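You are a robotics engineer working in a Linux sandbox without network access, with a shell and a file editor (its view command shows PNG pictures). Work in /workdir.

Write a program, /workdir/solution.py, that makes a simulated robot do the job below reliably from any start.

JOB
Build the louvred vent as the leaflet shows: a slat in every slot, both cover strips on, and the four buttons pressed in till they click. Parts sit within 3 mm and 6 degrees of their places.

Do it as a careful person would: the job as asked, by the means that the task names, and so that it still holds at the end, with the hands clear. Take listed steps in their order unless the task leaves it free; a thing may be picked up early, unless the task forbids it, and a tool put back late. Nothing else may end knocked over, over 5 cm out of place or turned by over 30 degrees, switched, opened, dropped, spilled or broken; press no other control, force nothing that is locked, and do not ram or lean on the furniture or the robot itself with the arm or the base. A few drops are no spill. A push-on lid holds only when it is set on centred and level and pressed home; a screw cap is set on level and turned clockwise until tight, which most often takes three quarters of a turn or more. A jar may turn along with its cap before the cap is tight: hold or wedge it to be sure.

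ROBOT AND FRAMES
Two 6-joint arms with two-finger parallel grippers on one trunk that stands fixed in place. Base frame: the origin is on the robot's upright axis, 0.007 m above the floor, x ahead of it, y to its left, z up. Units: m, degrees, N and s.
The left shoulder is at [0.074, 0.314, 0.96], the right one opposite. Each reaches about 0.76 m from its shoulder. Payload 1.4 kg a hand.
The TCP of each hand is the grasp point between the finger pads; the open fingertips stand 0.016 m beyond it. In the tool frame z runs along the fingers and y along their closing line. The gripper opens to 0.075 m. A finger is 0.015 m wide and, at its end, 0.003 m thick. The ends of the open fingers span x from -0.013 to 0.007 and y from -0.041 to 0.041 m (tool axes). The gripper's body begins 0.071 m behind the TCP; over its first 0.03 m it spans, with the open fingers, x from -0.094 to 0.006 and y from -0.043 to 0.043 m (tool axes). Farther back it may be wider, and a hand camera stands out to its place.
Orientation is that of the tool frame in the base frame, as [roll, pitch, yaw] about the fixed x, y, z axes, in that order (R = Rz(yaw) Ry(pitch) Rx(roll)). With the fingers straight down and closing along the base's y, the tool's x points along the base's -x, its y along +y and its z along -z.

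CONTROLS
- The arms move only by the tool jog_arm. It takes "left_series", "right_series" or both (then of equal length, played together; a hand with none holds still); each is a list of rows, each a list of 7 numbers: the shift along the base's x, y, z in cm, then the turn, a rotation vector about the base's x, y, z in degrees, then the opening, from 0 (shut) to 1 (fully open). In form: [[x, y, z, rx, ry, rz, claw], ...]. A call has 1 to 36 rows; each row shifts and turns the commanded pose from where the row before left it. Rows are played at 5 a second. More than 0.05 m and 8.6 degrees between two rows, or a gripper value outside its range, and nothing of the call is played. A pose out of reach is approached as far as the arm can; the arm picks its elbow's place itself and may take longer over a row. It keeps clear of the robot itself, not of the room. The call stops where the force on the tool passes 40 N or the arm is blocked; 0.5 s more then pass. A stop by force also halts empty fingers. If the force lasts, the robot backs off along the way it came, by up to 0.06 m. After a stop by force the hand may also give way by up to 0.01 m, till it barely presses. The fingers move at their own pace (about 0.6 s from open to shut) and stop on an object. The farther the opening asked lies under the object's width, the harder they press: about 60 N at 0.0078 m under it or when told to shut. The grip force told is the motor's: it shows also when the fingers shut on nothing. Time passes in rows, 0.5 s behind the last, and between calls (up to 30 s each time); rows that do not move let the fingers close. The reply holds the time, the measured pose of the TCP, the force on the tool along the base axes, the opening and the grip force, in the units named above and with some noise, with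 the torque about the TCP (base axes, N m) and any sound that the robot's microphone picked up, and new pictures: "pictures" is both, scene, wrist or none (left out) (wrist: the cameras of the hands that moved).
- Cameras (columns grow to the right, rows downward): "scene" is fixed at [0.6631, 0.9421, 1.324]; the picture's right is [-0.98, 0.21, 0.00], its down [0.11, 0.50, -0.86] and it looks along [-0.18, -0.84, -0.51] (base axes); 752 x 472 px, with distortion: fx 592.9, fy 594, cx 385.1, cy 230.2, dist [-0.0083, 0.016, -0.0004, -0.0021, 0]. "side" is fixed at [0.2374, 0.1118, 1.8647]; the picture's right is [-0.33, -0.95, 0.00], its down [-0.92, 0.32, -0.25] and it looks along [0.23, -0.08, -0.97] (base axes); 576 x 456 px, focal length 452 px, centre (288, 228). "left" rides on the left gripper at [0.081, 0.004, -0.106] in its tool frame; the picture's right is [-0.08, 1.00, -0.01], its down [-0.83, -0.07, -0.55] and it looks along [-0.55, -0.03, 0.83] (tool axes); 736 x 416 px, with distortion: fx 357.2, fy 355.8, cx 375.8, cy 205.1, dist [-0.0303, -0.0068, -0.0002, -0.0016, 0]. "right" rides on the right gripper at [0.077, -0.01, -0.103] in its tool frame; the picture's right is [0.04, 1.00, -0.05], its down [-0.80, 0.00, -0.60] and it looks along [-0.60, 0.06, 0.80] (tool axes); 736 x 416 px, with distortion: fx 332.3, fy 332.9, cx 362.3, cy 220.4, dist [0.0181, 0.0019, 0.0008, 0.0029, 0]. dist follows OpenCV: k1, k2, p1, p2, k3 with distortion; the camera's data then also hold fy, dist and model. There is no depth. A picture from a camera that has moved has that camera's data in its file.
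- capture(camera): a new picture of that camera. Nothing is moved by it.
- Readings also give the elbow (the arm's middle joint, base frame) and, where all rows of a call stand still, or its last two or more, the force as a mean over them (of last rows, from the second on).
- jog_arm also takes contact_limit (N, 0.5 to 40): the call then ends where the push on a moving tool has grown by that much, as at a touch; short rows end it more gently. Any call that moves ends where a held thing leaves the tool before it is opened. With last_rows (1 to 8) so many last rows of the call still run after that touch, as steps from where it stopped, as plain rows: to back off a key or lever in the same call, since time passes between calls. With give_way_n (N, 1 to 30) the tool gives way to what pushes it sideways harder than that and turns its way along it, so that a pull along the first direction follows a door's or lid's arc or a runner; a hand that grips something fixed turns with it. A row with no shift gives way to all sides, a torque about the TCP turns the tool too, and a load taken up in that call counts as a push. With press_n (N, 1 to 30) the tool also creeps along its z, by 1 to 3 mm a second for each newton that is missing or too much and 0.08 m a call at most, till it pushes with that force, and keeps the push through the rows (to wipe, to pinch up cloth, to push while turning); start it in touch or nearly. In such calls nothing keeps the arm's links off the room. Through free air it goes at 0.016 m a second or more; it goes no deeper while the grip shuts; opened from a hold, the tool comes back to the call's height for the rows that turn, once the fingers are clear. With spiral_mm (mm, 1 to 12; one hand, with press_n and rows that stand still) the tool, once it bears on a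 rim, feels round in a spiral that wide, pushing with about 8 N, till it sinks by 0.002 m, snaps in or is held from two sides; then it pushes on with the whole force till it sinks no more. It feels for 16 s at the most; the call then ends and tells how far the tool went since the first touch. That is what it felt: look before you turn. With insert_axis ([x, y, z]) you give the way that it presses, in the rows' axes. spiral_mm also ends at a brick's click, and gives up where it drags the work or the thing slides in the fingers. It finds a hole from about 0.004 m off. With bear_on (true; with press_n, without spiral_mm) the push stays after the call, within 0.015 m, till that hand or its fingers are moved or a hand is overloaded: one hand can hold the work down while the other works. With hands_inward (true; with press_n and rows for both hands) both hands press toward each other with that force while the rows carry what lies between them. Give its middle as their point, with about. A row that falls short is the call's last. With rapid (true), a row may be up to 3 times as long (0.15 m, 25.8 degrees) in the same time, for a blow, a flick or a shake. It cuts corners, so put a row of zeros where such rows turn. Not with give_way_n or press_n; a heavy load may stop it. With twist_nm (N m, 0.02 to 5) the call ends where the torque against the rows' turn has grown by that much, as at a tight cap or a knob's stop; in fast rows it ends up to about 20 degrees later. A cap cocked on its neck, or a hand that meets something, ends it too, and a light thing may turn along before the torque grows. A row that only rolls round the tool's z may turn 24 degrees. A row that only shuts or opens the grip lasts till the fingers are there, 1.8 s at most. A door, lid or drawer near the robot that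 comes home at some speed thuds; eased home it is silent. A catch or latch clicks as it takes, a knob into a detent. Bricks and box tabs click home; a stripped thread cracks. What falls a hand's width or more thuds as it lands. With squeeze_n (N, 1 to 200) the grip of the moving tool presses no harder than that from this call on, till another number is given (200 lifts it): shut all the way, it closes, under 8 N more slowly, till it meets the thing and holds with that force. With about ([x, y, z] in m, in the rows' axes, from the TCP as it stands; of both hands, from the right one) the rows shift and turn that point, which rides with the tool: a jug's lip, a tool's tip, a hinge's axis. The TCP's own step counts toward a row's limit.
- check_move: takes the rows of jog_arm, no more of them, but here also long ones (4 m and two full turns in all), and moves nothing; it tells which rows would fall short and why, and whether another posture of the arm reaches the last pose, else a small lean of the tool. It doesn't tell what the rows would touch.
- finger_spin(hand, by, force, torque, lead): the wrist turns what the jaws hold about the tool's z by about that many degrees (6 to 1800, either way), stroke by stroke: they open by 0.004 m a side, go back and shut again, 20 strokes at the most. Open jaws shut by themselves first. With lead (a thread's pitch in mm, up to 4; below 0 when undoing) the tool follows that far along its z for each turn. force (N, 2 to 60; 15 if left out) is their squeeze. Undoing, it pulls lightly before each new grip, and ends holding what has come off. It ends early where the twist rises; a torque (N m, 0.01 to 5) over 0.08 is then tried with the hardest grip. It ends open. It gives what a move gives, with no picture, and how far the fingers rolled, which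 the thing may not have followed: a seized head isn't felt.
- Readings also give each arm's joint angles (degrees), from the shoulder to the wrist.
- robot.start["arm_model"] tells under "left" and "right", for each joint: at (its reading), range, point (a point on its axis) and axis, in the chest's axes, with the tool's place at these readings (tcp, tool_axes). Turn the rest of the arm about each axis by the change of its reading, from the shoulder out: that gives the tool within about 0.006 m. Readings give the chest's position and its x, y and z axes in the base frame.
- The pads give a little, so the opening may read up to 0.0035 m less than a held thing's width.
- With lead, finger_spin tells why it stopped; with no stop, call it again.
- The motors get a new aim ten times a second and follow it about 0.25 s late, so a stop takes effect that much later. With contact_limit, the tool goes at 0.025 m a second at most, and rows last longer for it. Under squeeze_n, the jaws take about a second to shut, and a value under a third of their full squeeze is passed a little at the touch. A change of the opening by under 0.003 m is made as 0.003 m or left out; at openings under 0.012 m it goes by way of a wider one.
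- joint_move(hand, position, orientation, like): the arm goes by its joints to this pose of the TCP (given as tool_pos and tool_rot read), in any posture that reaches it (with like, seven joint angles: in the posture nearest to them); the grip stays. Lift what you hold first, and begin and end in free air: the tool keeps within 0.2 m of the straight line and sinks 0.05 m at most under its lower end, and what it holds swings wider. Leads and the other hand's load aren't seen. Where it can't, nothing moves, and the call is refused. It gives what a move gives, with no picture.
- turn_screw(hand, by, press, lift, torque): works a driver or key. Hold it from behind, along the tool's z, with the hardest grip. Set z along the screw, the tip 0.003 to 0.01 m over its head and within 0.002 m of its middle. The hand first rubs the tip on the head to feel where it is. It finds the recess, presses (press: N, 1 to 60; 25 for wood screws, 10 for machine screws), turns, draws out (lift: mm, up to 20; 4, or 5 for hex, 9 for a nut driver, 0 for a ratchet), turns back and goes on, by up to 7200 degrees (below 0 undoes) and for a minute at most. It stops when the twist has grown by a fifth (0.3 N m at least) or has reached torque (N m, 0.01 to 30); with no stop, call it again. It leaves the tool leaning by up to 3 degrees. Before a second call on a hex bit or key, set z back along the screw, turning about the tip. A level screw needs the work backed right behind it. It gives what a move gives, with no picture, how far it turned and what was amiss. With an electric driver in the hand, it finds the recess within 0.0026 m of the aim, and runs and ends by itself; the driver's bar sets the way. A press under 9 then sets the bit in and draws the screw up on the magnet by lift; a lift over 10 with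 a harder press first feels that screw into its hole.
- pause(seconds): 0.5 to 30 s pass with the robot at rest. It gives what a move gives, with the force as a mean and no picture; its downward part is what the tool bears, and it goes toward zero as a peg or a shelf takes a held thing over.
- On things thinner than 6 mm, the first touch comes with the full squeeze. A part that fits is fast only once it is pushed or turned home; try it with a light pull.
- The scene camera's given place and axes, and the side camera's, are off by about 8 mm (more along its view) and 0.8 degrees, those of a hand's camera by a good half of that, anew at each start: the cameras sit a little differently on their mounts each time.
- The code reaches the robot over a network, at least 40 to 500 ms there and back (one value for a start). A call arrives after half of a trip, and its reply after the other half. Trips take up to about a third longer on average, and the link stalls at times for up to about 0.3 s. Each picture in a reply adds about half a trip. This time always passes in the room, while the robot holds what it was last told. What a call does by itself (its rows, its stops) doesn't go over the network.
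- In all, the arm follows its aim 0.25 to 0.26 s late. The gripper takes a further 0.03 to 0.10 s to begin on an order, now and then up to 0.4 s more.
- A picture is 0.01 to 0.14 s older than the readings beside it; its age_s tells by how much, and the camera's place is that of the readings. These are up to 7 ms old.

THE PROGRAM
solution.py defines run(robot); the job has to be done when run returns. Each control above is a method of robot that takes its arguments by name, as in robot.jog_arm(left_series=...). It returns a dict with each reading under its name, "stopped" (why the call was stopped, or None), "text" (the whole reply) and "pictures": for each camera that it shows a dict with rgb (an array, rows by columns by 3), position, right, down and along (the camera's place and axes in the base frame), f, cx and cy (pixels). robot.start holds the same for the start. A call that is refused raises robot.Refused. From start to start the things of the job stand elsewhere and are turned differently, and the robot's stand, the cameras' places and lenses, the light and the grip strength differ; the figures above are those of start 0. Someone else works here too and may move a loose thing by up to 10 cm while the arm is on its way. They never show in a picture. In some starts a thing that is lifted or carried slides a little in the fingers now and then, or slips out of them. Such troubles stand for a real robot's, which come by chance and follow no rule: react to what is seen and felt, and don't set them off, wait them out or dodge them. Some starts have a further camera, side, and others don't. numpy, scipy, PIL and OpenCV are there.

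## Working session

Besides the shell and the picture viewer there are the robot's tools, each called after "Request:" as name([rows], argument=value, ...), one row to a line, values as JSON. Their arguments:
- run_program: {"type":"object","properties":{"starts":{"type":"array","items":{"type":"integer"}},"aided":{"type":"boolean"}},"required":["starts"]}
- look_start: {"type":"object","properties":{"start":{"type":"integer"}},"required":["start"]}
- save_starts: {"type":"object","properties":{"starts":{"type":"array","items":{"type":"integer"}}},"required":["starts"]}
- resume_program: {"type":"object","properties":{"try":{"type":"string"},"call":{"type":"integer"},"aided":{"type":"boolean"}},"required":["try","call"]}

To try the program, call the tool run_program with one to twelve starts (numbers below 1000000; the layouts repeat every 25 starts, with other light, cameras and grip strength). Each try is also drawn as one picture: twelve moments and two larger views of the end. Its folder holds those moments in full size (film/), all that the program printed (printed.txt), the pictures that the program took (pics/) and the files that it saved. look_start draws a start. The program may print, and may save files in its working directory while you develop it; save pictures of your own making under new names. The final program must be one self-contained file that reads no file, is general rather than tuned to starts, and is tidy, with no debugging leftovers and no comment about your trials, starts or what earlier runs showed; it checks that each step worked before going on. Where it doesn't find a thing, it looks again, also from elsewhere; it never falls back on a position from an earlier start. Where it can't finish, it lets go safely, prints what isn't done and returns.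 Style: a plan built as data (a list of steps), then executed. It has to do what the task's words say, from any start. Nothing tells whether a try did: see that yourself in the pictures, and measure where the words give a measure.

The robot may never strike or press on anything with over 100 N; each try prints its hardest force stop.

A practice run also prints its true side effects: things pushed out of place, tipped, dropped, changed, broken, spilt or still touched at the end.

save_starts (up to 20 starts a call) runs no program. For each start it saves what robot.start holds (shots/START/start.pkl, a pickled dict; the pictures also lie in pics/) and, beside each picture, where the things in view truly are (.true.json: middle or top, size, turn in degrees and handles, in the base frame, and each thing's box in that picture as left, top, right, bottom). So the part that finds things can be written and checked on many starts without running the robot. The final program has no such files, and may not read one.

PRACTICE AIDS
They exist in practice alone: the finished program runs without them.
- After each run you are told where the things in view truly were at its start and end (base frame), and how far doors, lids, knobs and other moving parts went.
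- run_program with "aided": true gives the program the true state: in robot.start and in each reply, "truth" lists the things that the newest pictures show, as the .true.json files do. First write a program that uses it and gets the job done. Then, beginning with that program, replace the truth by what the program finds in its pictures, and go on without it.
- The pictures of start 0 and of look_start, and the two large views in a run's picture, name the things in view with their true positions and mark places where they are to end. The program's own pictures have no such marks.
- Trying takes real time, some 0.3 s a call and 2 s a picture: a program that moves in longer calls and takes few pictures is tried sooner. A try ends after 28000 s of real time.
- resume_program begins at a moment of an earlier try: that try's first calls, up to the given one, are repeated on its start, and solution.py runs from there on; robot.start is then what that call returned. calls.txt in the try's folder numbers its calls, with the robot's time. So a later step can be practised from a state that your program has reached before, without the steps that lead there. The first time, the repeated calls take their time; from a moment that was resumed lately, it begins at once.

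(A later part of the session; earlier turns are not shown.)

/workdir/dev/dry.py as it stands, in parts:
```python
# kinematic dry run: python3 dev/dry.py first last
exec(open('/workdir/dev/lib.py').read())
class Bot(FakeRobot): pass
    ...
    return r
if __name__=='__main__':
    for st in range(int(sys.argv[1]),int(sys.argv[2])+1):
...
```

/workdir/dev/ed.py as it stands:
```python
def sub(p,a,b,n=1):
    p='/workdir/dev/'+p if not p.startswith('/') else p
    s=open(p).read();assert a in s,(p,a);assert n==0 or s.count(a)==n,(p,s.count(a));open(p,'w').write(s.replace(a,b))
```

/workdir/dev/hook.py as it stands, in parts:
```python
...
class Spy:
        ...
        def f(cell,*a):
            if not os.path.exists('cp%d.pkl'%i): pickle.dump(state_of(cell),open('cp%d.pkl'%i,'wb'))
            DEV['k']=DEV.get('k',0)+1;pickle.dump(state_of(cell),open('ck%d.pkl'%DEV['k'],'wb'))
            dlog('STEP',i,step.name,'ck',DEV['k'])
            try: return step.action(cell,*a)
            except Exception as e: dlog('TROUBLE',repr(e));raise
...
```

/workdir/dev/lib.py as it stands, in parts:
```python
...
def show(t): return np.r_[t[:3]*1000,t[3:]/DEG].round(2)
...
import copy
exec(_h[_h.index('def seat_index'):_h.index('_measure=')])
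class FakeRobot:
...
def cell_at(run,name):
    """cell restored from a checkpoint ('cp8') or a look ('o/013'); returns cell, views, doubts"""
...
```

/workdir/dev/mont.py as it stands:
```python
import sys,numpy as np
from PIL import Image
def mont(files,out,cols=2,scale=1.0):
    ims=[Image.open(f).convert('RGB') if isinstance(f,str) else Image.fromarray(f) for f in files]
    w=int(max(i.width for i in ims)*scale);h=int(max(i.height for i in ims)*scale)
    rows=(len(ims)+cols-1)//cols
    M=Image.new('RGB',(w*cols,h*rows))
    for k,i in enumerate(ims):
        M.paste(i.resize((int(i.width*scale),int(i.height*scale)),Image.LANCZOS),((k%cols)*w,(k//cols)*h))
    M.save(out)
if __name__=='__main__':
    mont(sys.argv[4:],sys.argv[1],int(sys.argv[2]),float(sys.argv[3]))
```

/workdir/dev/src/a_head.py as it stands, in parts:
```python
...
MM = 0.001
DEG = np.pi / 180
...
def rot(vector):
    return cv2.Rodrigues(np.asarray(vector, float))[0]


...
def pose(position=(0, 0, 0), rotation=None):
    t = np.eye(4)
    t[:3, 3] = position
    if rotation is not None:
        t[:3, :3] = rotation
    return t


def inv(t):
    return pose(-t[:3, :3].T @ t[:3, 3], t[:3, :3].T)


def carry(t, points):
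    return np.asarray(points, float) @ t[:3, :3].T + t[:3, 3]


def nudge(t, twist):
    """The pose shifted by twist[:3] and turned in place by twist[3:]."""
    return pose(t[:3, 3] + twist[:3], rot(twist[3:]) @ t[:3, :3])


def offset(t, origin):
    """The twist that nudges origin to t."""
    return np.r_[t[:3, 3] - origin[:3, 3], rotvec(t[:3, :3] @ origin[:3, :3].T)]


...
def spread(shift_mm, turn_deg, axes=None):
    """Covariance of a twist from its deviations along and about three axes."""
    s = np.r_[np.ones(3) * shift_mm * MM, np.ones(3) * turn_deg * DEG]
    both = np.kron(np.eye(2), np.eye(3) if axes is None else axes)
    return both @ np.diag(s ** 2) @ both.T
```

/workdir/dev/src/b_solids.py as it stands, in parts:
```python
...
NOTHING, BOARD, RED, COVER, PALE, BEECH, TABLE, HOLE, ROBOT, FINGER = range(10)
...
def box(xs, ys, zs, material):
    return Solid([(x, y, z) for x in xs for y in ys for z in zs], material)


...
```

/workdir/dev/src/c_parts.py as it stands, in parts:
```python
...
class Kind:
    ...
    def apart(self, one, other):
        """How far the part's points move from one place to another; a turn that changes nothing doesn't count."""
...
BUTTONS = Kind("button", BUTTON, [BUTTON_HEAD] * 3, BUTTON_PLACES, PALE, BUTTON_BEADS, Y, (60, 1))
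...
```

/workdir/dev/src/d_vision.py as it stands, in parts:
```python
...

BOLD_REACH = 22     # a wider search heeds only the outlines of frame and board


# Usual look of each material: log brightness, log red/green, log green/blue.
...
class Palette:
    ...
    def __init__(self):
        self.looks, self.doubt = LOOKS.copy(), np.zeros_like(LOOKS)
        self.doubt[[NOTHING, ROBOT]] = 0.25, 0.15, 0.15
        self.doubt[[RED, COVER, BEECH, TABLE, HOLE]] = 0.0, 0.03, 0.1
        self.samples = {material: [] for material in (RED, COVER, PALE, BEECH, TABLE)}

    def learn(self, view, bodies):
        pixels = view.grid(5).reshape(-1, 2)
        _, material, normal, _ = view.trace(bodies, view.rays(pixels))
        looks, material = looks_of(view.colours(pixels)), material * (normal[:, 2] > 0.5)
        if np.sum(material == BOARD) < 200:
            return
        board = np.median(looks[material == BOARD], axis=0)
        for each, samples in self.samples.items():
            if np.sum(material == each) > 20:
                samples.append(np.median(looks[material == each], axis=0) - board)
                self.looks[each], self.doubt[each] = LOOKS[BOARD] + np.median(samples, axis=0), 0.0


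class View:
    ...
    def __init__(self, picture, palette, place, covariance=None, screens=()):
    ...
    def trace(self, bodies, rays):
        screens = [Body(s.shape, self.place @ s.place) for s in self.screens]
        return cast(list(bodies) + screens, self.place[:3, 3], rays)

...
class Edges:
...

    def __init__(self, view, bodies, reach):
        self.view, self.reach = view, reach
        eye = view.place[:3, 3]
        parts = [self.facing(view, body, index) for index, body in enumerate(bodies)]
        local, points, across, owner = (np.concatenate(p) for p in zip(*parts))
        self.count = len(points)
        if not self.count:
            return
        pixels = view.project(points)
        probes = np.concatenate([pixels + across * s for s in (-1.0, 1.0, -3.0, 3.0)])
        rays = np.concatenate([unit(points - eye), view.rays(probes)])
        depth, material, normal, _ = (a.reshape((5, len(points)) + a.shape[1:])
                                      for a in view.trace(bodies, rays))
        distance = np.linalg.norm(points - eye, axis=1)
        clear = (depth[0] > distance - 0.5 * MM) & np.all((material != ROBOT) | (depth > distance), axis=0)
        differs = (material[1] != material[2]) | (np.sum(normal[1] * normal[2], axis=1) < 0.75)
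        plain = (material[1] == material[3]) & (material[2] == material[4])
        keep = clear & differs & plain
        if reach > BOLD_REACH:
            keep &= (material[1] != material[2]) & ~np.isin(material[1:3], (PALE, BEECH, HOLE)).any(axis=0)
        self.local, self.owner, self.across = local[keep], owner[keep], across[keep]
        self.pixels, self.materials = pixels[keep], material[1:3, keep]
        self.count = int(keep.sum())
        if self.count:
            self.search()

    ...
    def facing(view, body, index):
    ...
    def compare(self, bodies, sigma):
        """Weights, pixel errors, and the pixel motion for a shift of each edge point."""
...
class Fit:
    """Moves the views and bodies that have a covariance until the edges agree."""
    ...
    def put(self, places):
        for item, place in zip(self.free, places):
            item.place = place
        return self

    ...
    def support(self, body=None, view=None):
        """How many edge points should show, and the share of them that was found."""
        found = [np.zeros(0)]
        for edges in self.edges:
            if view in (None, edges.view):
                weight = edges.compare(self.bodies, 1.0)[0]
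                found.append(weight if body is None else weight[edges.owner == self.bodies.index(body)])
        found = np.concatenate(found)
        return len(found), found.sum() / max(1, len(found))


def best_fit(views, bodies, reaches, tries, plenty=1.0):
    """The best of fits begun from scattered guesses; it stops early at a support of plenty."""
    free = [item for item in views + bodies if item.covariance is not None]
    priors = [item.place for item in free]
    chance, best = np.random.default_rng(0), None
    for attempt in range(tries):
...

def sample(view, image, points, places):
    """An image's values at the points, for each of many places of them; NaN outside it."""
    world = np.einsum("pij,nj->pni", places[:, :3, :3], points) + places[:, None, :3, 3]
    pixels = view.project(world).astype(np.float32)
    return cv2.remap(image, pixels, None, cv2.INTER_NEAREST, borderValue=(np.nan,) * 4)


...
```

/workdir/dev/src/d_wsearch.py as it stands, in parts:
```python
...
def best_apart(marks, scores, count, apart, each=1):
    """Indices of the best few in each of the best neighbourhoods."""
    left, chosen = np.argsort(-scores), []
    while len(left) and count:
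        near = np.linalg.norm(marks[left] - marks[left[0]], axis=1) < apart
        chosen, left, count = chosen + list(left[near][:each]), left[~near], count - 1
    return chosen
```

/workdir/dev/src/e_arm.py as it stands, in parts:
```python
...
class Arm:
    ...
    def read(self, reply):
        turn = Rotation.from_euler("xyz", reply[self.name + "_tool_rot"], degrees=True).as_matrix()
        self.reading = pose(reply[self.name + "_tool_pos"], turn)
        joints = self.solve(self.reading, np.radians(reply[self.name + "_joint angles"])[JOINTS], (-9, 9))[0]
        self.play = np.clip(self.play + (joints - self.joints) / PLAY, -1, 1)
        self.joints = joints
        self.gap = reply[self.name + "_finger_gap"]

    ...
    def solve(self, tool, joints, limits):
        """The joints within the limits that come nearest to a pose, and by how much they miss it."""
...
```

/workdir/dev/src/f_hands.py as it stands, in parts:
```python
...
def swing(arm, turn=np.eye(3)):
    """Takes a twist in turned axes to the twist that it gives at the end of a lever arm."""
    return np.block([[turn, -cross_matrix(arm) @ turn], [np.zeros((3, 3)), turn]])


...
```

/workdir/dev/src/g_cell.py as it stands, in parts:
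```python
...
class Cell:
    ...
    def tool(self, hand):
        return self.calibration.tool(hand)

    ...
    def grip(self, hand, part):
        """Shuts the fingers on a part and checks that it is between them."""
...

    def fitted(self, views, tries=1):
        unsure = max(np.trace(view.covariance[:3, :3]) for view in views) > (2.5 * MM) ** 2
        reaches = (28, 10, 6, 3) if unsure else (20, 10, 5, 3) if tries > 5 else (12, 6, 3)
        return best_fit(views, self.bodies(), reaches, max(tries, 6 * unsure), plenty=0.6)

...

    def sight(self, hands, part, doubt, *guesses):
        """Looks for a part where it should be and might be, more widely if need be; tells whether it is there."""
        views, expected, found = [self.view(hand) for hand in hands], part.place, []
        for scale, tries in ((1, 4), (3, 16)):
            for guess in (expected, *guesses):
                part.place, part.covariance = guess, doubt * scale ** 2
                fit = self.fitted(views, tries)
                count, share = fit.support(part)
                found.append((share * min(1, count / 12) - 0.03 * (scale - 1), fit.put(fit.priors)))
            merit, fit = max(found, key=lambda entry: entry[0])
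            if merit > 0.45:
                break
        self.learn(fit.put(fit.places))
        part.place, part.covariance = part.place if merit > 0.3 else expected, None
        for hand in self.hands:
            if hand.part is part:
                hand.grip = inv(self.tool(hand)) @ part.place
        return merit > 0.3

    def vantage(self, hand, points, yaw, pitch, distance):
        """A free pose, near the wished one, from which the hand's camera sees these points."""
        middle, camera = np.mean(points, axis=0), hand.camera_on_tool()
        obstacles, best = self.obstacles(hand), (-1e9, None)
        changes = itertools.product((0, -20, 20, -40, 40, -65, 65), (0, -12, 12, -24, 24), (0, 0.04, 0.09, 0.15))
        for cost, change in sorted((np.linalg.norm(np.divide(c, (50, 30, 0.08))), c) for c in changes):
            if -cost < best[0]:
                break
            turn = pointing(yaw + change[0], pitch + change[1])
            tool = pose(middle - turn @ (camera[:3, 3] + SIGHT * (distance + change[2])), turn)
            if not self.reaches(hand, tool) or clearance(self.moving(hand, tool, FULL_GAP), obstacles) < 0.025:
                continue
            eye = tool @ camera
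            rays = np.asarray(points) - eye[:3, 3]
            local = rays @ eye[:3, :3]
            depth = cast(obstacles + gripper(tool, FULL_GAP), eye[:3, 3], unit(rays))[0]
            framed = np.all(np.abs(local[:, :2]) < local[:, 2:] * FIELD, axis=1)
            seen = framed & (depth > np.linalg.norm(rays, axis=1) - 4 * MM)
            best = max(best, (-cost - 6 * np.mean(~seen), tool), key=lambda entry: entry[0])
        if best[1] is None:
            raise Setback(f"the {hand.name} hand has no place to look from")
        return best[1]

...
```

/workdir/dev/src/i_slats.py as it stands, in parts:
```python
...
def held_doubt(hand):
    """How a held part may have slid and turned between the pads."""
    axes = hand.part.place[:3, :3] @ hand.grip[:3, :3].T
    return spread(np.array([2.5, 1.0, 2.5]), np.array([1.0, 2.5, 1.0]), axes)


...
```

View /tmp/m.png

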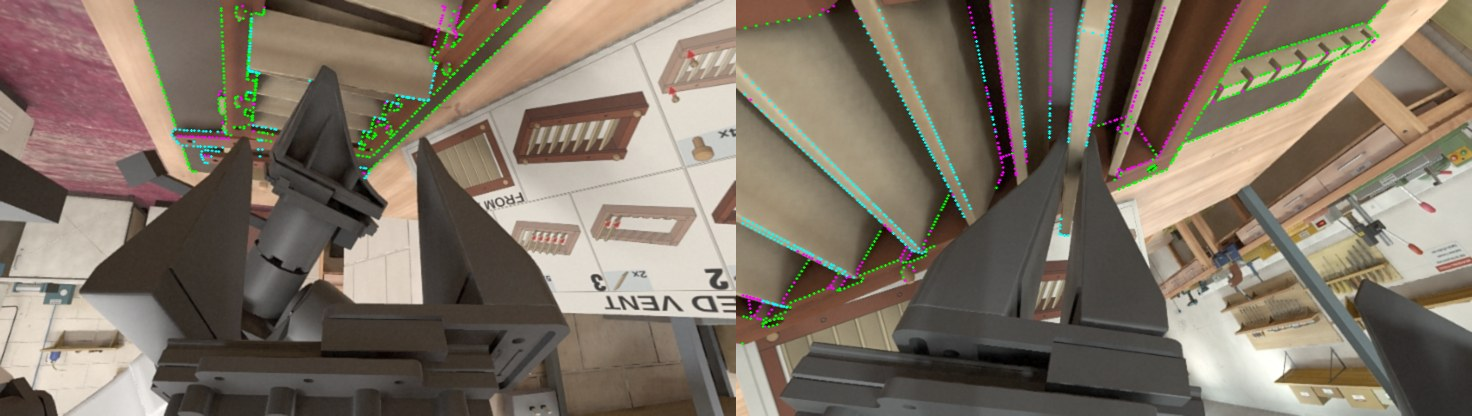

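```bash
cd /workdir && python3 - <<'E'
exec(open('dev/ed.py').read())
sub('src/d_vision.py','''    def __init__(self, view, bodies, reach):
        self.view, self.reach = view, reach
        eye = view.place[:3, 3]
        parts = [self.facing(view, body, index) for index, body in enumerate(bodies)]
''','''    def __init__(self, view, bodies, reach, only=None):
        self.view, self.reach = view, reach
        eye = view.place[:3, 3]
        parts = [self.facing(view, body, index) for index, body in enumerate(bodies) if only in (None, body)]
''')
sub('src/d_vision.py','''        depth, material, normal, _ = (a.reshape((5, len(points)) + a.shape[1:])
                                      for a in view.trace(bodies, rays))
''','''        depth, material, normal, hit = (a.reshape((5, len(points)) + a.shape[1:]) for a in view.trace(bodies, rays))
''')
sub('src/d_vision.py','''        if reach > BOLD_REACH:
''','''        if only:
            material = np.where(hit == owner, material, NOTHING)
        elif reach > BOLD_REACH:
''')
sub('src/d_vision.py','''        return len(found), found.sum() / max(1, len(found))

''','''        return len(found), found.sum() / max(1, len(found))

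    def evidence(self):
        """The edge points that were found, less those that chance would have found."""
        count, share = self.support()
        return count * (share - CHANCE_SHARE)

''')
sub('src/d_vision.py','''frame and board

''','''frame and board
CHANCE_SHARE = 0.3
''')
sub('src/d_vision.py','''def sample(view''','''def likely_twists(views, bodies, part, doubt, count=3):
    """Distinct twists, up to several times its doubt, that would bring a part's edges onto steps of colour."""
    tables, rates = [np.zeros((0, 81), np.float32)], [np.zeros((0, 6))]
    for edges in (Edges(view, bodies, 40, part) for view in views):
        if edges.count:
            _, _, points, motion = edges.compare(bodies, 1.0)
            tables.append(edges.profile.astype(np.float32))
            rates.append(np.c_[motion, np.cross(points - part.place[:3, 3], motion)])
    table, rates = np.concatenate(tables), np.concatenate(rates) @ np.linalg.cholesky(doubt)
    if not len(table):
        return []
    chance = np.random.default_rng(0)
    trials = chance.normal(0, 1, (6000, 6)) * chance.choice([0.5, 1, 2, 4], (6000, 6))
    gauge = np.linalg.qr(rates / np.sqrt(len(rates)), "r").T
    for blur in (4.0, 3.0, 2.2, 1.6, 1.2, 1.0):
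        smooth = np.pad(cv2.GaussianBlur(table, (25, 1), blur) * 2.5 * blur, ((0, 0), (1, 1)))
        smooth = smooth / (smooth + 0.3)
        scores = smooth[np.arange(len(table)), np.clip(np.rint(trials @ rates.T).astype(int) + 41, 0, 82)].mean(axis=1)
        scores -= 0.01 * np.log1p(trials ** 2 / 3).sum(axis=1)
        best = trials[best_apart(trials @ gauge, scores, count, 3.0)]
        trials = trials[best_apart(trials @ gauge, scores, 15, 3.0, 8)]
        jitter = chance.multivariate_normal(np.zeros(6), np.linalg.inv(gauge @ gauge.T * 4 / blur ** 2 + np.eye(6)),
                                            (15, len(trials)))
        trials = np.r_[trials, (trials + jitter).reshape(-1, 6)]
    return best @ np.linalg.cholesky(doubt).T


def sample(view''')
s=open('dev/src/g_cell.py').read()
a=s.index('    def fitted(self');b=s.index('    def learn(self')
s=s[:a]+'''    def fitted(self, views):
        unsure = max(np.trace(view.covariance[:3, :3]) for view in views) > (2.5 * MM) ** 2
        return best_fit(views, self.bodies(), *(((28, 10, 6, 3), 6) if unsure else ((12, 6, 3), 1)), plenty=0.6)

'''+s[b:]
a=s.index('    def sight(self');b=s.index('    def vantage(self')
s=s[:a]+'''    def sight(self, hands, part, doubt, *guesses):
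        """Looks for a part around where it should be and where it might be; tells whether it is there."""
        views, expected, part.covariance = [self.view(hand) for hand in hands], part.place, doubt
        first = self.fitted(views)
        found = [(first.evidence(), first)]
        for guess in (expected, *guesses):
            first.put(first.places)
            part.place = guess
            for twist in likely_twists(views, self.bodies(), part, doubt):
                surprise = 1 + twist @ np.linalg.solve(doubt, twist) / 6
                first.put(first.places)
                part.place, part.covariance = nudge(guess, twist), doubt * surprise
                fit = Fit(views, self.bodies(), (5, 3), first.priors[:-1] + [guess])
                found.append((fit.evidence() - 2 - 3 * np.log(surprise), fit))
        fit = max(found, key=lambda entry: entry[0])[1]
        count, share = fit.put(fit.places).support(part)
        there = share * min(1, count / 12) > 0.45
        self.learn(fit)
        part.place, part.covariance = part.place if there else expected, None
        for hand in self.hands:
            if hand.part is part:
                hand.grip = inv(self.tool(hand)) @ part.place
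        self.found=found
        return there

'''+s[b:]
open('dev/src/g_cell.py','w').write(s)
sub('src/i_slats.py','''    axes = hand.part.place[:3, :3] @ hand.grip[:3, :3].T
    return spread(np.array([2.5, 1.0, 2.5]), np.array([1.0, 2.5, 1.0]), axes)
''','''    tool = hand.part.place @ inv(hand.grip)
    lever = swing(hand.part.place[:3, 3] - carry(tool, Z * 0.008), tool[:3, :3])
    return lever @ spread(np.array([2.5, 0.9, 2.5]), np.array([0.8, 3.5, 0.8])) @ lever.T
''')
E
cat > dev/t_sight.py <<'E'
# replay sights offline: python3 dev/t_sight.py run [n...]
exec(open('/workdir/dev/lib.py').read())
def replay(run,n,twist=None,doubt=None):
    cell,_,doubts=cell_at(run,'o/%03d'%n)
    if not doubts: return
    d=pickle.load(open(f'/workdir/runs/{run}/o/%03d.pkl'%n,'rb'));pics={v['hand']:dict(v['picture'],rgb=cv2.imdecode(v['picture']['rgb'],1)) for v in d['views']}
    cell.robot.capture=lambda camera:dict(pictures={camera:pics[camera]})
    (part,dd),=doubts.items();h=[h for h in cell.hands if h.part is part]
    if h: dd=held_doubt(h[0])/(2 if part.kind is BUTTONS else 1)
    if twist is not None: part.place=twist(cell,part,h)
    b=part.place;box={}
    cell.learn=lambda fit:box.update(fit=fit,place=part.place,sup=[(fit.support(part,v)[0],round(float(fit.support(part,v)[1]),2)) for v in fit.views])
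    t=time.time();ok=cell.sight([getattr(cell,x) for x in pics],part,dd if doubt is None else doubt,*d['guesses']);del cell.learn
    return dict(cell=cell,part=part,ok=ok,held=bool(h),before=b,t=time.time()-t,guesses=d['guesses'],**box)
if __name__=='__main__':
    run=sys.argv[1]
    for n in [int(x) for x in sys.argv[2:]] or [int(f[-7:-4]) for f in sorted(glob.glob(f'/workdir/runs/{run}/o/*.pkl'))]:
        r=replay(run,n)
        if r: print(n,r['part'].kind.name,'held' if r['held'] else 'seat' if r['guesses'] else 'pick',r['ok'],r['sup'],show(offset(inv(r['before'])@r['place'],np.eye(4))).round(1),[round(m-r['cell'].found[0][0]) for m,f in r['cell'].found[1:]],'%.1fs'%r['t'])
E
sed -i "s/_h.index('_measure=')/_h.index('_measure=')/" dev/lib.py; python3 dev/t_sight.py 020_start3 | sed 's/  */ /g'; python3 dev/t_sight.py 020_start4 | sed 's/  */ /g'
```

```text
16 slat pick True [(125, 0.84)] [ 0.4 -0.9 -0.1 -1.7 -0.2 0. ] [-19, -37, -28] 0.5s
17 slat held True [(94, 0.63), (126, 0.71)] [-0.2 -1.4 0. -0.6 -4.6 -0.1] [11, -3, 27] 0.7s
18 slat held True [(118, 0.84), (61, 0.79)] [-4.1 -0.3 9. -0.7 -7.1 -0.2] [63, 64, 49] 0.8s
19 slat seat False [(90, 0.27), (96, 0.47)] [-0.2 0.3 18.4 0.2 -0.3 -0.2] [-35, 5, -34, -84, -78, -69] 1.2s
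16 slat pick True [(114, 0.76)] [-0.1 -0.1 -0.4 0.4 0.1 0. ] [6, -10, -22] 0.5s
17 slat held True [(98, 0.57), (85, 0.72)] [-2.4 0.3 0.3 0.5 -2.6 -0. ] [-2, 0, -4] 0.6s
18 slat held True [(90, 0.84), (57, 0.71)] [ 0.8 -0.5 -0.9 0. 2.3 0.1] [3, 0, -31] 0.7s
19 slat seat True [(26, 0.73), (79, 0.54)] [-0. -0. 0.2 -0.3 0. -0. ] [-3, -24, -43, -117, -43, -134] 1.0s
20 slat pick True [(116, 0.74)] [-0.3 -0.3 -0.8 0.1 0.1 0. ] [-10, -16, -5] 0.5s
21 slat held True [(92, 0.55), (113, 0.75)] [-1.7 -0.3 1.5 -1.3 -7. -0.3] [2, 11, -4] 0.7s
22 slat held True [(73, 0.85), (51, 0.73)] [-0.2 -0. 0.1 -0. 0.3 -0. ] [-3, -4, -32] 0.9s
23 slat seat True [(63, 0.79), (86, 0.56)] [-0. -0. 0. -0.3 0. -0. ] [-2, -25, -43, -111, -17, -39] 1.3s
24 slat pick True [(117, 0.79)] [-0. -1.5 -0.8 -2.9 -0. -0.1] [-15, -9, -13] 0.5s
25 slat held True [(96, 0.6), (84, 0.74)] [-2.2 -0.2 -1.4 0.3 -1.4 -0.1] [-5, -5, -10] 0.6s
26 slat held True [(68, 0.84), (56, 0.75)] [ 2. 0.2 -0. -0.1 1.4 0.1] [-2, -19, -32] 0.9s
27 slat seat True [(50, 0.76), (83, 0.56)] [-0. -0.1 -0. -0.2 0.1 0. ] [-2, -24, -14, -7, -27, -14] 1.3s
28 slat pick True [(119, 0.8)] [ 0.1 -1.3 -0.7 -2.5 -0. -0. ] [-2, -24, -23] 0.5s
29 slat held True [(96, 0.56), (84, 0.72)] [-1.3 -0.3 -0.2 -0.3 -1.8 -0.4] [3, 1, -13] 1.0s
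30 slat held True [(69, 0.82), (55, 0.79)] [ 1.1 -0.2 0.4 0.1 0.8 0. ] [0, -58, -9] 0.9s
31 slat seat True [(49, 0.74), (84, 0.63)] [ 0. -0.1 -1. -0.2 -0.2 0. ] [-1, -30, -36, -2, -29, -16] 1.4s
32 slat pick True [(111, 0.78)] [ 0.2 -1.4 -0.5 -3. -0.1 -0. ] [-1, -16, -21] 0.4s
33 slat held True [(94, 0.59), (83, 0.75)] [-2.3 -0.2 -1.4 0.2 -1.2 -0.1] [-6, -7, -9] 0.9s
34 slat held True [(52, 0.8), (57, 0.77)] [ 2.2 -0.2 0.6 0.1 1.2 0. ] [-4, -6, -9] 0.8s
35 slat seat True [(45, 0.74), (81, 0.57)] [-0. 0.2 -0.9 -0.5 -0.3 0. ] [-2, -20, -32, -10, -28, -38] 1.3s
36 slat pick True [(113, 0.79)] [-0. -1.3 -0.8 -2.9 -0. 0.1] [-2, -23, -34] 0.4s
37 slat held True [(97, 0.56), (82, 0.74)] [-1.9 -0.2 -1.8 0.5 -1. -0.2] [-4, -4, -26] 0.8s
38 slat held True [(67, 0.8), (57, 0.79)] [ 2.4 -0.6 0.4 0. 1. -0.1] [-2, -7, -10] 1.0s
39 slat seat True [(105, 0.67), (84, 0.54)] [-0.2 2.4 22.8 -1.3 -0.5 -0.1] [-5, -28, -32, -11, 4, -38] 1.5s
40 slat pick True [(116, 0.76)] [-0.2 0. -0.4 0.3 0.1 0. ] [-3, -16, -20] 0.2s
41 slat held True [(97, 0.62), (82, 0.77)] [-2.1 -0. -0.7 0.3 -1.1 -0.3] [-2, -3, -15] 0.9s
42 slat held True [(66, 0.79), (58, 0.55)] [ 2.7 -0.6 0.6 -0.1 0.9 0.4] [-3, -3, -9] 1.0s
43 slat seat True [(110, 0.68), (87, 0.37)] [ 0.6 -0. 22.6 -0.1 0.5 0.1] [-19, -18, -36, -1, -4, 9] 1.6s
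44 slat pick False [(81, 0.26)] [-0.2 -1.7 -0.2 0.1 0.1 0.7] [-5, -21, -17] 0.5s
45 slat held True [(42, 0.85), (91, 0.6)] [-0.2 -1.7 -5.4 0.6 0.2 0.6] [0, 0, -23] 1.0s
46 slat held True [(85, 0.61), (42, 0.57)] [-1.6 0.4 -1.7 -0. 1.2 -0.6] [-10, -18, -10] 1.1s
47 slat held True [(55, 0.81), (60, 0.62)] [ 1. 1.6 1.8 -0.2 -0.5 0.1] [-1, -5, -4] 1.0s
```

```bash
cd /workdir && cat > dev/t_perturb.py <<'E'
exec(open('/workdir/dev/t_sight.py').read().split("if __name__")[0])
rng=np.random.default_rng(1)
for run in sys.argv[1:]:
  for n in [int(f[-7:-4]) for f in sorted(glob.glob(f'/workdir/runs/{run}/o/*.pkl'))]:
    r=replay(run,n)
    if not r: continue
    if not r['held']: print(n,r['part'].kind.name,'seat' if r['guesses'] else 'pick',r['ok'],r['sup'],show(offset(r['place'],r['before']))[:3].round(1));continue
    ref=r['place'];out=[]
    for ang,sh in ((6,3),(-10,4),(15,6)):
        def tw(cell,part,h):
            t=cell.tool(h[0]);a=rng.uniform(0,6.28)
            return t@pose((sh*MM*np.cos(a),0,sh*MM*np.sin(a)),rot(Y*ang*DEG))@inv(t)@ref
        q=replay(run,n,tw);out.append('%s%.1f(%.2f)'%('' if q['ok'] else 'NO',q['part'].kind.apart(q['place'],ref)*1000,np.average([s for c,s in q['sup']],weights=[c+1e-9 for c,s in q['sup']])))
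    print(n,r['part'].kind.name,'held',r['sup'],show(offset(ref,r['before']))[:3].round(1),*out,flush=True)
E
(python3 dev/t_perturb.py 020_start0 > /tmp/a.txt &  python3 dev/t_perturb.py 020_start1 > /tmp/b.txt; wait); grep -v "button held" /tmp/a.txt | sed 's/  */ /g'; grep -v "pick" /tmp/b.txt | sed 's/  */ /g'
```

```text
16 slat pick True [(128, 0.83)] [ 0.2 -0.8 -0.7]
17 slat held [(117, 0.48), (133, 0.62)] [-0.5 1.2 0.2] 0.6(0.58) 0.6(0.55) 32.8(0.52)
18 slat held [(109, 0.79), (123, 0.63)] [ 0.2 -1.2 0.5] 0.1(0.71) 0.1(0.71) 0.0(0.71)
19 slat seat True [(68, 0.78), (115, 0.68)] [-0.2 -0.3 -0.2]
20 slat pick True [(131, 0.82)] [ 0.2 -0.7 -0.4]
21 slat held [(121, 0.57), (126, 0.54)] [-0.4 1.2 0.5] 13.2(0.63) 11.7(0.60) 12.8(0.58)
22 slat held [(97, 0.85), (120, 0.67)] [ 0.8 0.2 -0.6] 0.1(0.75) 0.1(0.75) 0.1(0.75)
23 slat seat True [(108, 0.74), (134, 0.59)] [-0. -0.1 -0. ]
24 slat pick True [(134, 0.82)] [ 0.2 -0.9 -0.4]
25 slat held [(122, 0.55), (115, 0.64)] [-0.6 1.6 -0.2] 0.3(0.60) 17.9(0.59) 20.2(0.53)
26 slat held [(101, 0.83), (120, 0.68)] [-0.1 -0.3 -0.2] 0.0(0.75) 0.0(0.75) 0.0(0.75)
27 slat seat True [(106, 0.75), (129, 0.55)] [-0. -0. 0.]
28 slat pick True [(135, 0.82)] [ 0.2 -0.7 -0.3]
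29 slat held [(97, 0.55), (128, 0.52)] [ 8.8 -9. 2. ] 17.9(0.56) 29.0(0.57) 19.9(0.54)
30 slat held [(106, 0.77), (120, 0.68)] [-2.1 1.4 -1.9] 0.1(0.72) 0.1(0.72) 0.6(0.76)
31 slat seat True [(123, 0.68), (138, 0.56)] [-0.1 0.3 -0.5]
32 slat pick True [(134, 0.82)] [ 0.2 -0.6 -0.2]
33 slat held [(112, 0.53), (101, 0.67)] [-1.8 1.6 -0.2] 3.1(0.55) 26.9(0.62) 23.3(0.54)
34 slat held [(101, 0.78), (122, 0.63)] [-0.2 0.2 -0.7] 0.1(0.70) 0.2(0.70) NO21.1(0.40)
35 slat seat True [(127, 0.72), (136, 0.56)] [-0.2 0.5 0. ]
36 slat pick True [(135, 0.82)] [ 0. -0.7 -0.6]
37 slat held [(114, 0.54), (130, 0.67)] [ 0.3 0.8 -0.2] 3.5(0.57) 27.1(0.59) 10.2(0.56)
38 slat held [(102, 0.78), (117, 0.49)] [-0.6 -0.1 -0.4] 0.1(0.63) 0.1(0.62) 0.8(0.62)
39 slat seat True [(127, 0.71), (126, 0.56)] [-0. 0.2 -0.3]
40 slat pick True [(114, 0.78)] [-0.2 -0.1 -0.4]
41 slat held [(107, 0.55), (101, 0.7)] [2.1 1.3 0.1] 3.4(0.58) 23.0(0.56) 31.8(0.49)
42 slat held [(98, 0.79), (94, 0.59)] [-0.7 -0.7 -0.8] 0.2(0.70) 0.3(0.70) 5.3(0.61)
43 slat seat True [(100, 0.69), (129, 0.32)] [ 0.1 0.4 -1.1]
44 strip pick True [(166, 0.81)] [-0.3 -0. -0.1]
45 strip held [(107, 0.73), (259, 0.58)] [0.2 2.7 2.2] 0.1(0.62) NO7.0(0.34) NO16.1(0.31)
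46 strip held [(106, 0.69), (250, 0.7)] [-0.8 -1.7 0.9] 0.1(0.70) NO41.3(0.32) 14.2(0.48)
47 strip held [(110, 0.71), (264, 0.59)] [ 0.2 -0.2 -1.2] 0.0(0.63) NO43.3(0.33) NO9.8(0.33)
48 strip held [(113, 0.69), (231, 0.7)] [-0.6 -0.7 1.2] 0.0(0.70) 2.2(0.52) NO13.1(0.39)
49 strip seat True [(166, 0.74), (266, 0.69)] [0.4 0.3 0.4]
50 strip pick True [(169, 0.83)] [ 0.3 -0.1 -0.3]
51 strip held [(147, 0.71), (138, 0.65)] [-0.1 -0.4 0. ] 0.1(0.68) 0.1(0.68) 0.3(0.69)
52 strip held [(150, 0.74), (141, 0.66)] [ 0.4 -0. 0.6] 0.2(0.70) 0.8(0.62) 11.2(0.53)
53 strip seat True [(184, 0.66), (168, 0.58)] [0.1 0.2 0.1]
54 button pick True [(33, 0.78)] [-1. 0.1 -0. ]
56 button seat True [(34, 0.84)] [ 0.1 -0.1 2.5]
57 button pick True [(32, 0.85)] [0.1 1.5 0.1]
65 button seat True [(31, 0.69)] [-0. -0. 0.3]
66 button pick True [(32, 0.76)] [-1.1 0. 0. ]
76 button seat True [(28, 0.75)] [-0. 0.1 1. ]
77 button pick True [(33, 0.75)] [-1.1 -0. 0.1]
80 button seat True [(33, 0.79)] [-0.1 0. 0.8]
81 button pick True [(32, 0.73)] [-0.3 0.2 -1.1]
83 button seat True [(31, 0.85)] [-0.9 -0.9 2.8]
17 slat held [(118, 0.62), (125, 0.73)] [ 2.8 0.4 -0.3] 8.6(0.66) 15.6(0.63) 12.7(0.62)
18 slat held [(95, 0.73), (106, 0.71)] [-1.5 1.4 -2.7] 0.2(0.67) 1.4(0.67) 0.1(0.72)
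19 slat seat True [(60, 0.61), (104, 0.59)] [-0.1 -0.1 0.1]
21 slat held [(113, 0.65), (91, 0.74)] [ 3.2 0.8 -0.6] 12.7(0.66) 19.8(0.65) 10.4(0.66)
22 slat held [(93, 0.77), (108, 0.75)] [ 0.7 -0.6 0.5] 0.1(0.76) 0.1(0.76) 0.1(0.76)
23 slat seat True [(110, 0.74), (110, 0.55)] [ 0. 0.4 -0.5]
25 slat held [(120, 0.59), (127, 0.73)] [ 0.3 0.4 -0.8] 10.0(0.65) 12.8(0.64) 21.5(0.60)
26 slat held [(82, 0.83), (110, 0.72)] [-0.1 -1. 0.2] 0.1(0.76) 0.1(0.76) 0.2(0.76)
27 slat seat True [(122, 0.76), (108, 0.51)] [-0.1 -1. 1.4]
29 slat seat True [(112, 0.77)] [-0.1 0.2 -0.1]
31 slat held [(121, 0.62), (127, 0.66)] [ 0.4 0.7 -0.7] 3.9(0.61) 8.7(0.60) 9.3(0.62)
32 slat held [(81, 0.84), (106, 0.73)] [-0.2 -0.8 -0.1] 0.2(0.78) 0.3(0.79) 0.3(0.79)
33 slat seat True [(115, 0.76), (107, 0.58)] [ 0. 0.3 -0.5]
35 slat held [(119, 0.62), (125, 0.71)] [-1.1 1.1 -0.5] 15.0(0.59) 12.0(0.65) 11.0(0.63)
36 slat held [(65, 0.81), (108, 0.73)] [ 0.4 -0.9 -0.2] 0.5(0.76) 0.3(0.75) 0.6(0.75)
37 slat seat True [(114, 0.76), (109, 0.57)] [-0. 0.4 -0.5]
39 slat held [(122, 0.57), (85, 0.71)] [0.2 0.5 0.5] 5.5(0.58) 2.5(0.61) 15.8(0.59)
40 slat held [(59, 0.84), (111, 0.67)] [ 1.8 -0.2 -1. ] 2.8(0.67) 0.7(0.72) 2.6(0.68)
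41 slat seat True [(120, 0.75), (103, 0.57)] [-0. 0.2 -0.4]
43 slat held [(120, 0.62), (120, 0.72)] [ 0.1 0.1 -0.6] 2.3(0.67) 10.0(0.66) 4.3(0.64)
44 slat held [(66, 0.84), (112, 0.57)] [ 0.1 -0.9 -0. ] 0.1(0.67) 0.1(0.66) 3.0(0.60)
45 slat seat True [(98, 0.74), (105, 0.52)] [ 0. 0.4 -0.6]
47 strip held [(160, 0.67), (119, 0.71)] [-0.7 0.7 2.1] 3.6(0.54) 8.1(0.60) 27.8(0.45)
48 strip held [(200, 0.68), (125, 0.72)] [-0.2 0.3 -0. ] 0.1(0.70) 0.6(0.67) NO38.7(0.31)
49 strip seat True [(240, 0.75), (170, 0.61)] [ 0. -0.7 0.6]
51 strip held [(191, 0.66), (124, 0.65)] [ 0.1 -0.1 -1.2] 0.1(0.65) 0.1(0.66) 0.1(0.66)
52 strip held [(189, 0.67), (130, 0.63)] [0.1 0.2 0.7] 0.1(0.65) 0.1(0.65) 0.2(0.65)
53 strip seat True [(240, 0.69), (157, 0.59)] [ 0.2 -0.2 0.5]
55 button held [(33, 0.69)] [ 0.1 -0.6 -1.3] 1.7(0.78) 5.6(0.68) 13.9(0.46)
56 button seat True [(32, 0.84)] [-0. -0. 2.5]
58 button held [(30, 0.76)] [ 0.2 1.3 -0.4] 3.5(0.71) 2.6(0.64) 2.9(0.56)
59 button seat True [(35, 0.82)] [-0. -0. 0.9]
61 button held [(39, 0.7)] [-0.2 -0.1 -0.2] 2.1(0.67) 4.6(0.58) 11.5(0.54)
62 button seat True [(32, 0.78)] [-0. -0.1 0.9]
64 button held [(35, 0.7)] [ 0.3 -0.4 -0.4] 4.9(0.67) 3.0(0.62) 3.9(0.50)
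65 button seat True [(30, 0.84)] [-0. -0. 1.1]
67 button held [(25, 0.8)] [-0.2 -0.4 0.4] 1.6(0.71) 2.3(0.64) 3.0(0.81)
68 button seat True [(29, 0.79)] [-0. 0. 1.3]
```

```bash
cd /workdir && grep -h "look [0-9]* right" runs/020_start0/dev.txt | sed 's/  */ /g' | sed -n 8,32p; python3 dev/mont.py /tmp/m.png 2 1.3 runs/020_start0/o/042r.jpg runs/020_start0/o/043r.jpg runs/020_start0/o/045l.jpg runs/020_start0/o/045r.jpg
```

```text
[36 70s] look 14 right 916 0.65 [ 0.03 0.28 0.2 -0.01 -0.02 -0.01]
[38 76s] look 15 right 770 0.69 [-0. -0.5 0.6 0.05 0.08 -0.09]
[50 107s] look 17 right 806 0.54 [ 0.64 -0.71 -1.11 -0.05 -0.01 -0.06]
[60 128s] look 18 right 1236 0.65 [ 0.06 -0.04 -0.24 -0.09 -0.14 -0.13]
[68 145s] look 19 right 1171 0.64 [-0.17 -0.1 -0.48 -0.04 -0.08 -0.16]
[80 172s] look 21 right 949 0.51 [-0.03 0.19 0.48 -0.03 0.07 -0.03]
[88 192s] look 22 right 1362 0.64 [-0.14 0.35 -0.09 -0.06 -0.02 0.02]
[101 214s] look 23 right 1374 0.64 [ 0.23 -0.8 -0.38 0.06 -0.03 -0.04]
[112 242s] look 25 right 1045 0.52 [ 0.08 -0.52 -0.51 -0.02 -0.03 0.08]
[122 263s] look 26 right 1383 0.6 [-0.36 0.21 -0.12 -0.08 -0.05 -0.06]
[130 281s] look 27 right 1358 0.58 [ 0.05 0.2 0.28 -0.02 0.11 -0.14]
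[141 308s] look 29 right 1164 0.48 [-0.01 -0.43 -0.35 0.08 0.01 0.1 ]
[149 330s] look 30 right 1523 0.59 [ 0.07 0.13 -0.13 0.01 -0.07 -0. ]
[159 349s] look 31 right 1459 0.61 [-0.04 0.02 0.66 -0.07 0.04 -0.12]
[170 376s] look 33 right 1253 0.47 [ 0.09 -0.13 0.16 0.11 0.03 0.07]
[180 401s] look 34 right 1446 0.58 [-0.29 0.4 -0.34 -0.03 0.01 -0.06]
[192 424s] look 35 right 1451 0.6 [-0.02 0.17 -0.06 -0.07 0.06 -0.13]
[202 450s] look 37 right 1330 0.46 [ 0.24 -0.3 -0.13 0.08 -0.01 0.05]
[211 474s] look 38 right 1412 0.59 [-0.03 -0.54 0.17 0.05 0.03 0.07]
[223 495s] look 39 right 1422 0.62 [ 0.23 -0.75 -0.11 0.11 -0.06 0.02]
[233 521s] look 41 right 1357 0.43 [ 0.19 -0.4 0. 0.04 0.04 0.05]
[244 547s] look 42 right 1378 0.63 [-0.08 -1.09 0.14 0.01 0.04 0.18]
[253 564s] look 43 right 1369 0.57 [ 0.43 0.03 0.71 0. -0.03 -0.18]
[264 603s] look 45 right 1451 0.49 [-0.36 -0.23 -0.34 0.02 -0.05 0.01]
[270 616s] look 46 right 1463 0.53 [-0.7 0.22 -0.33 0.09 -0.05 -0.04]
```

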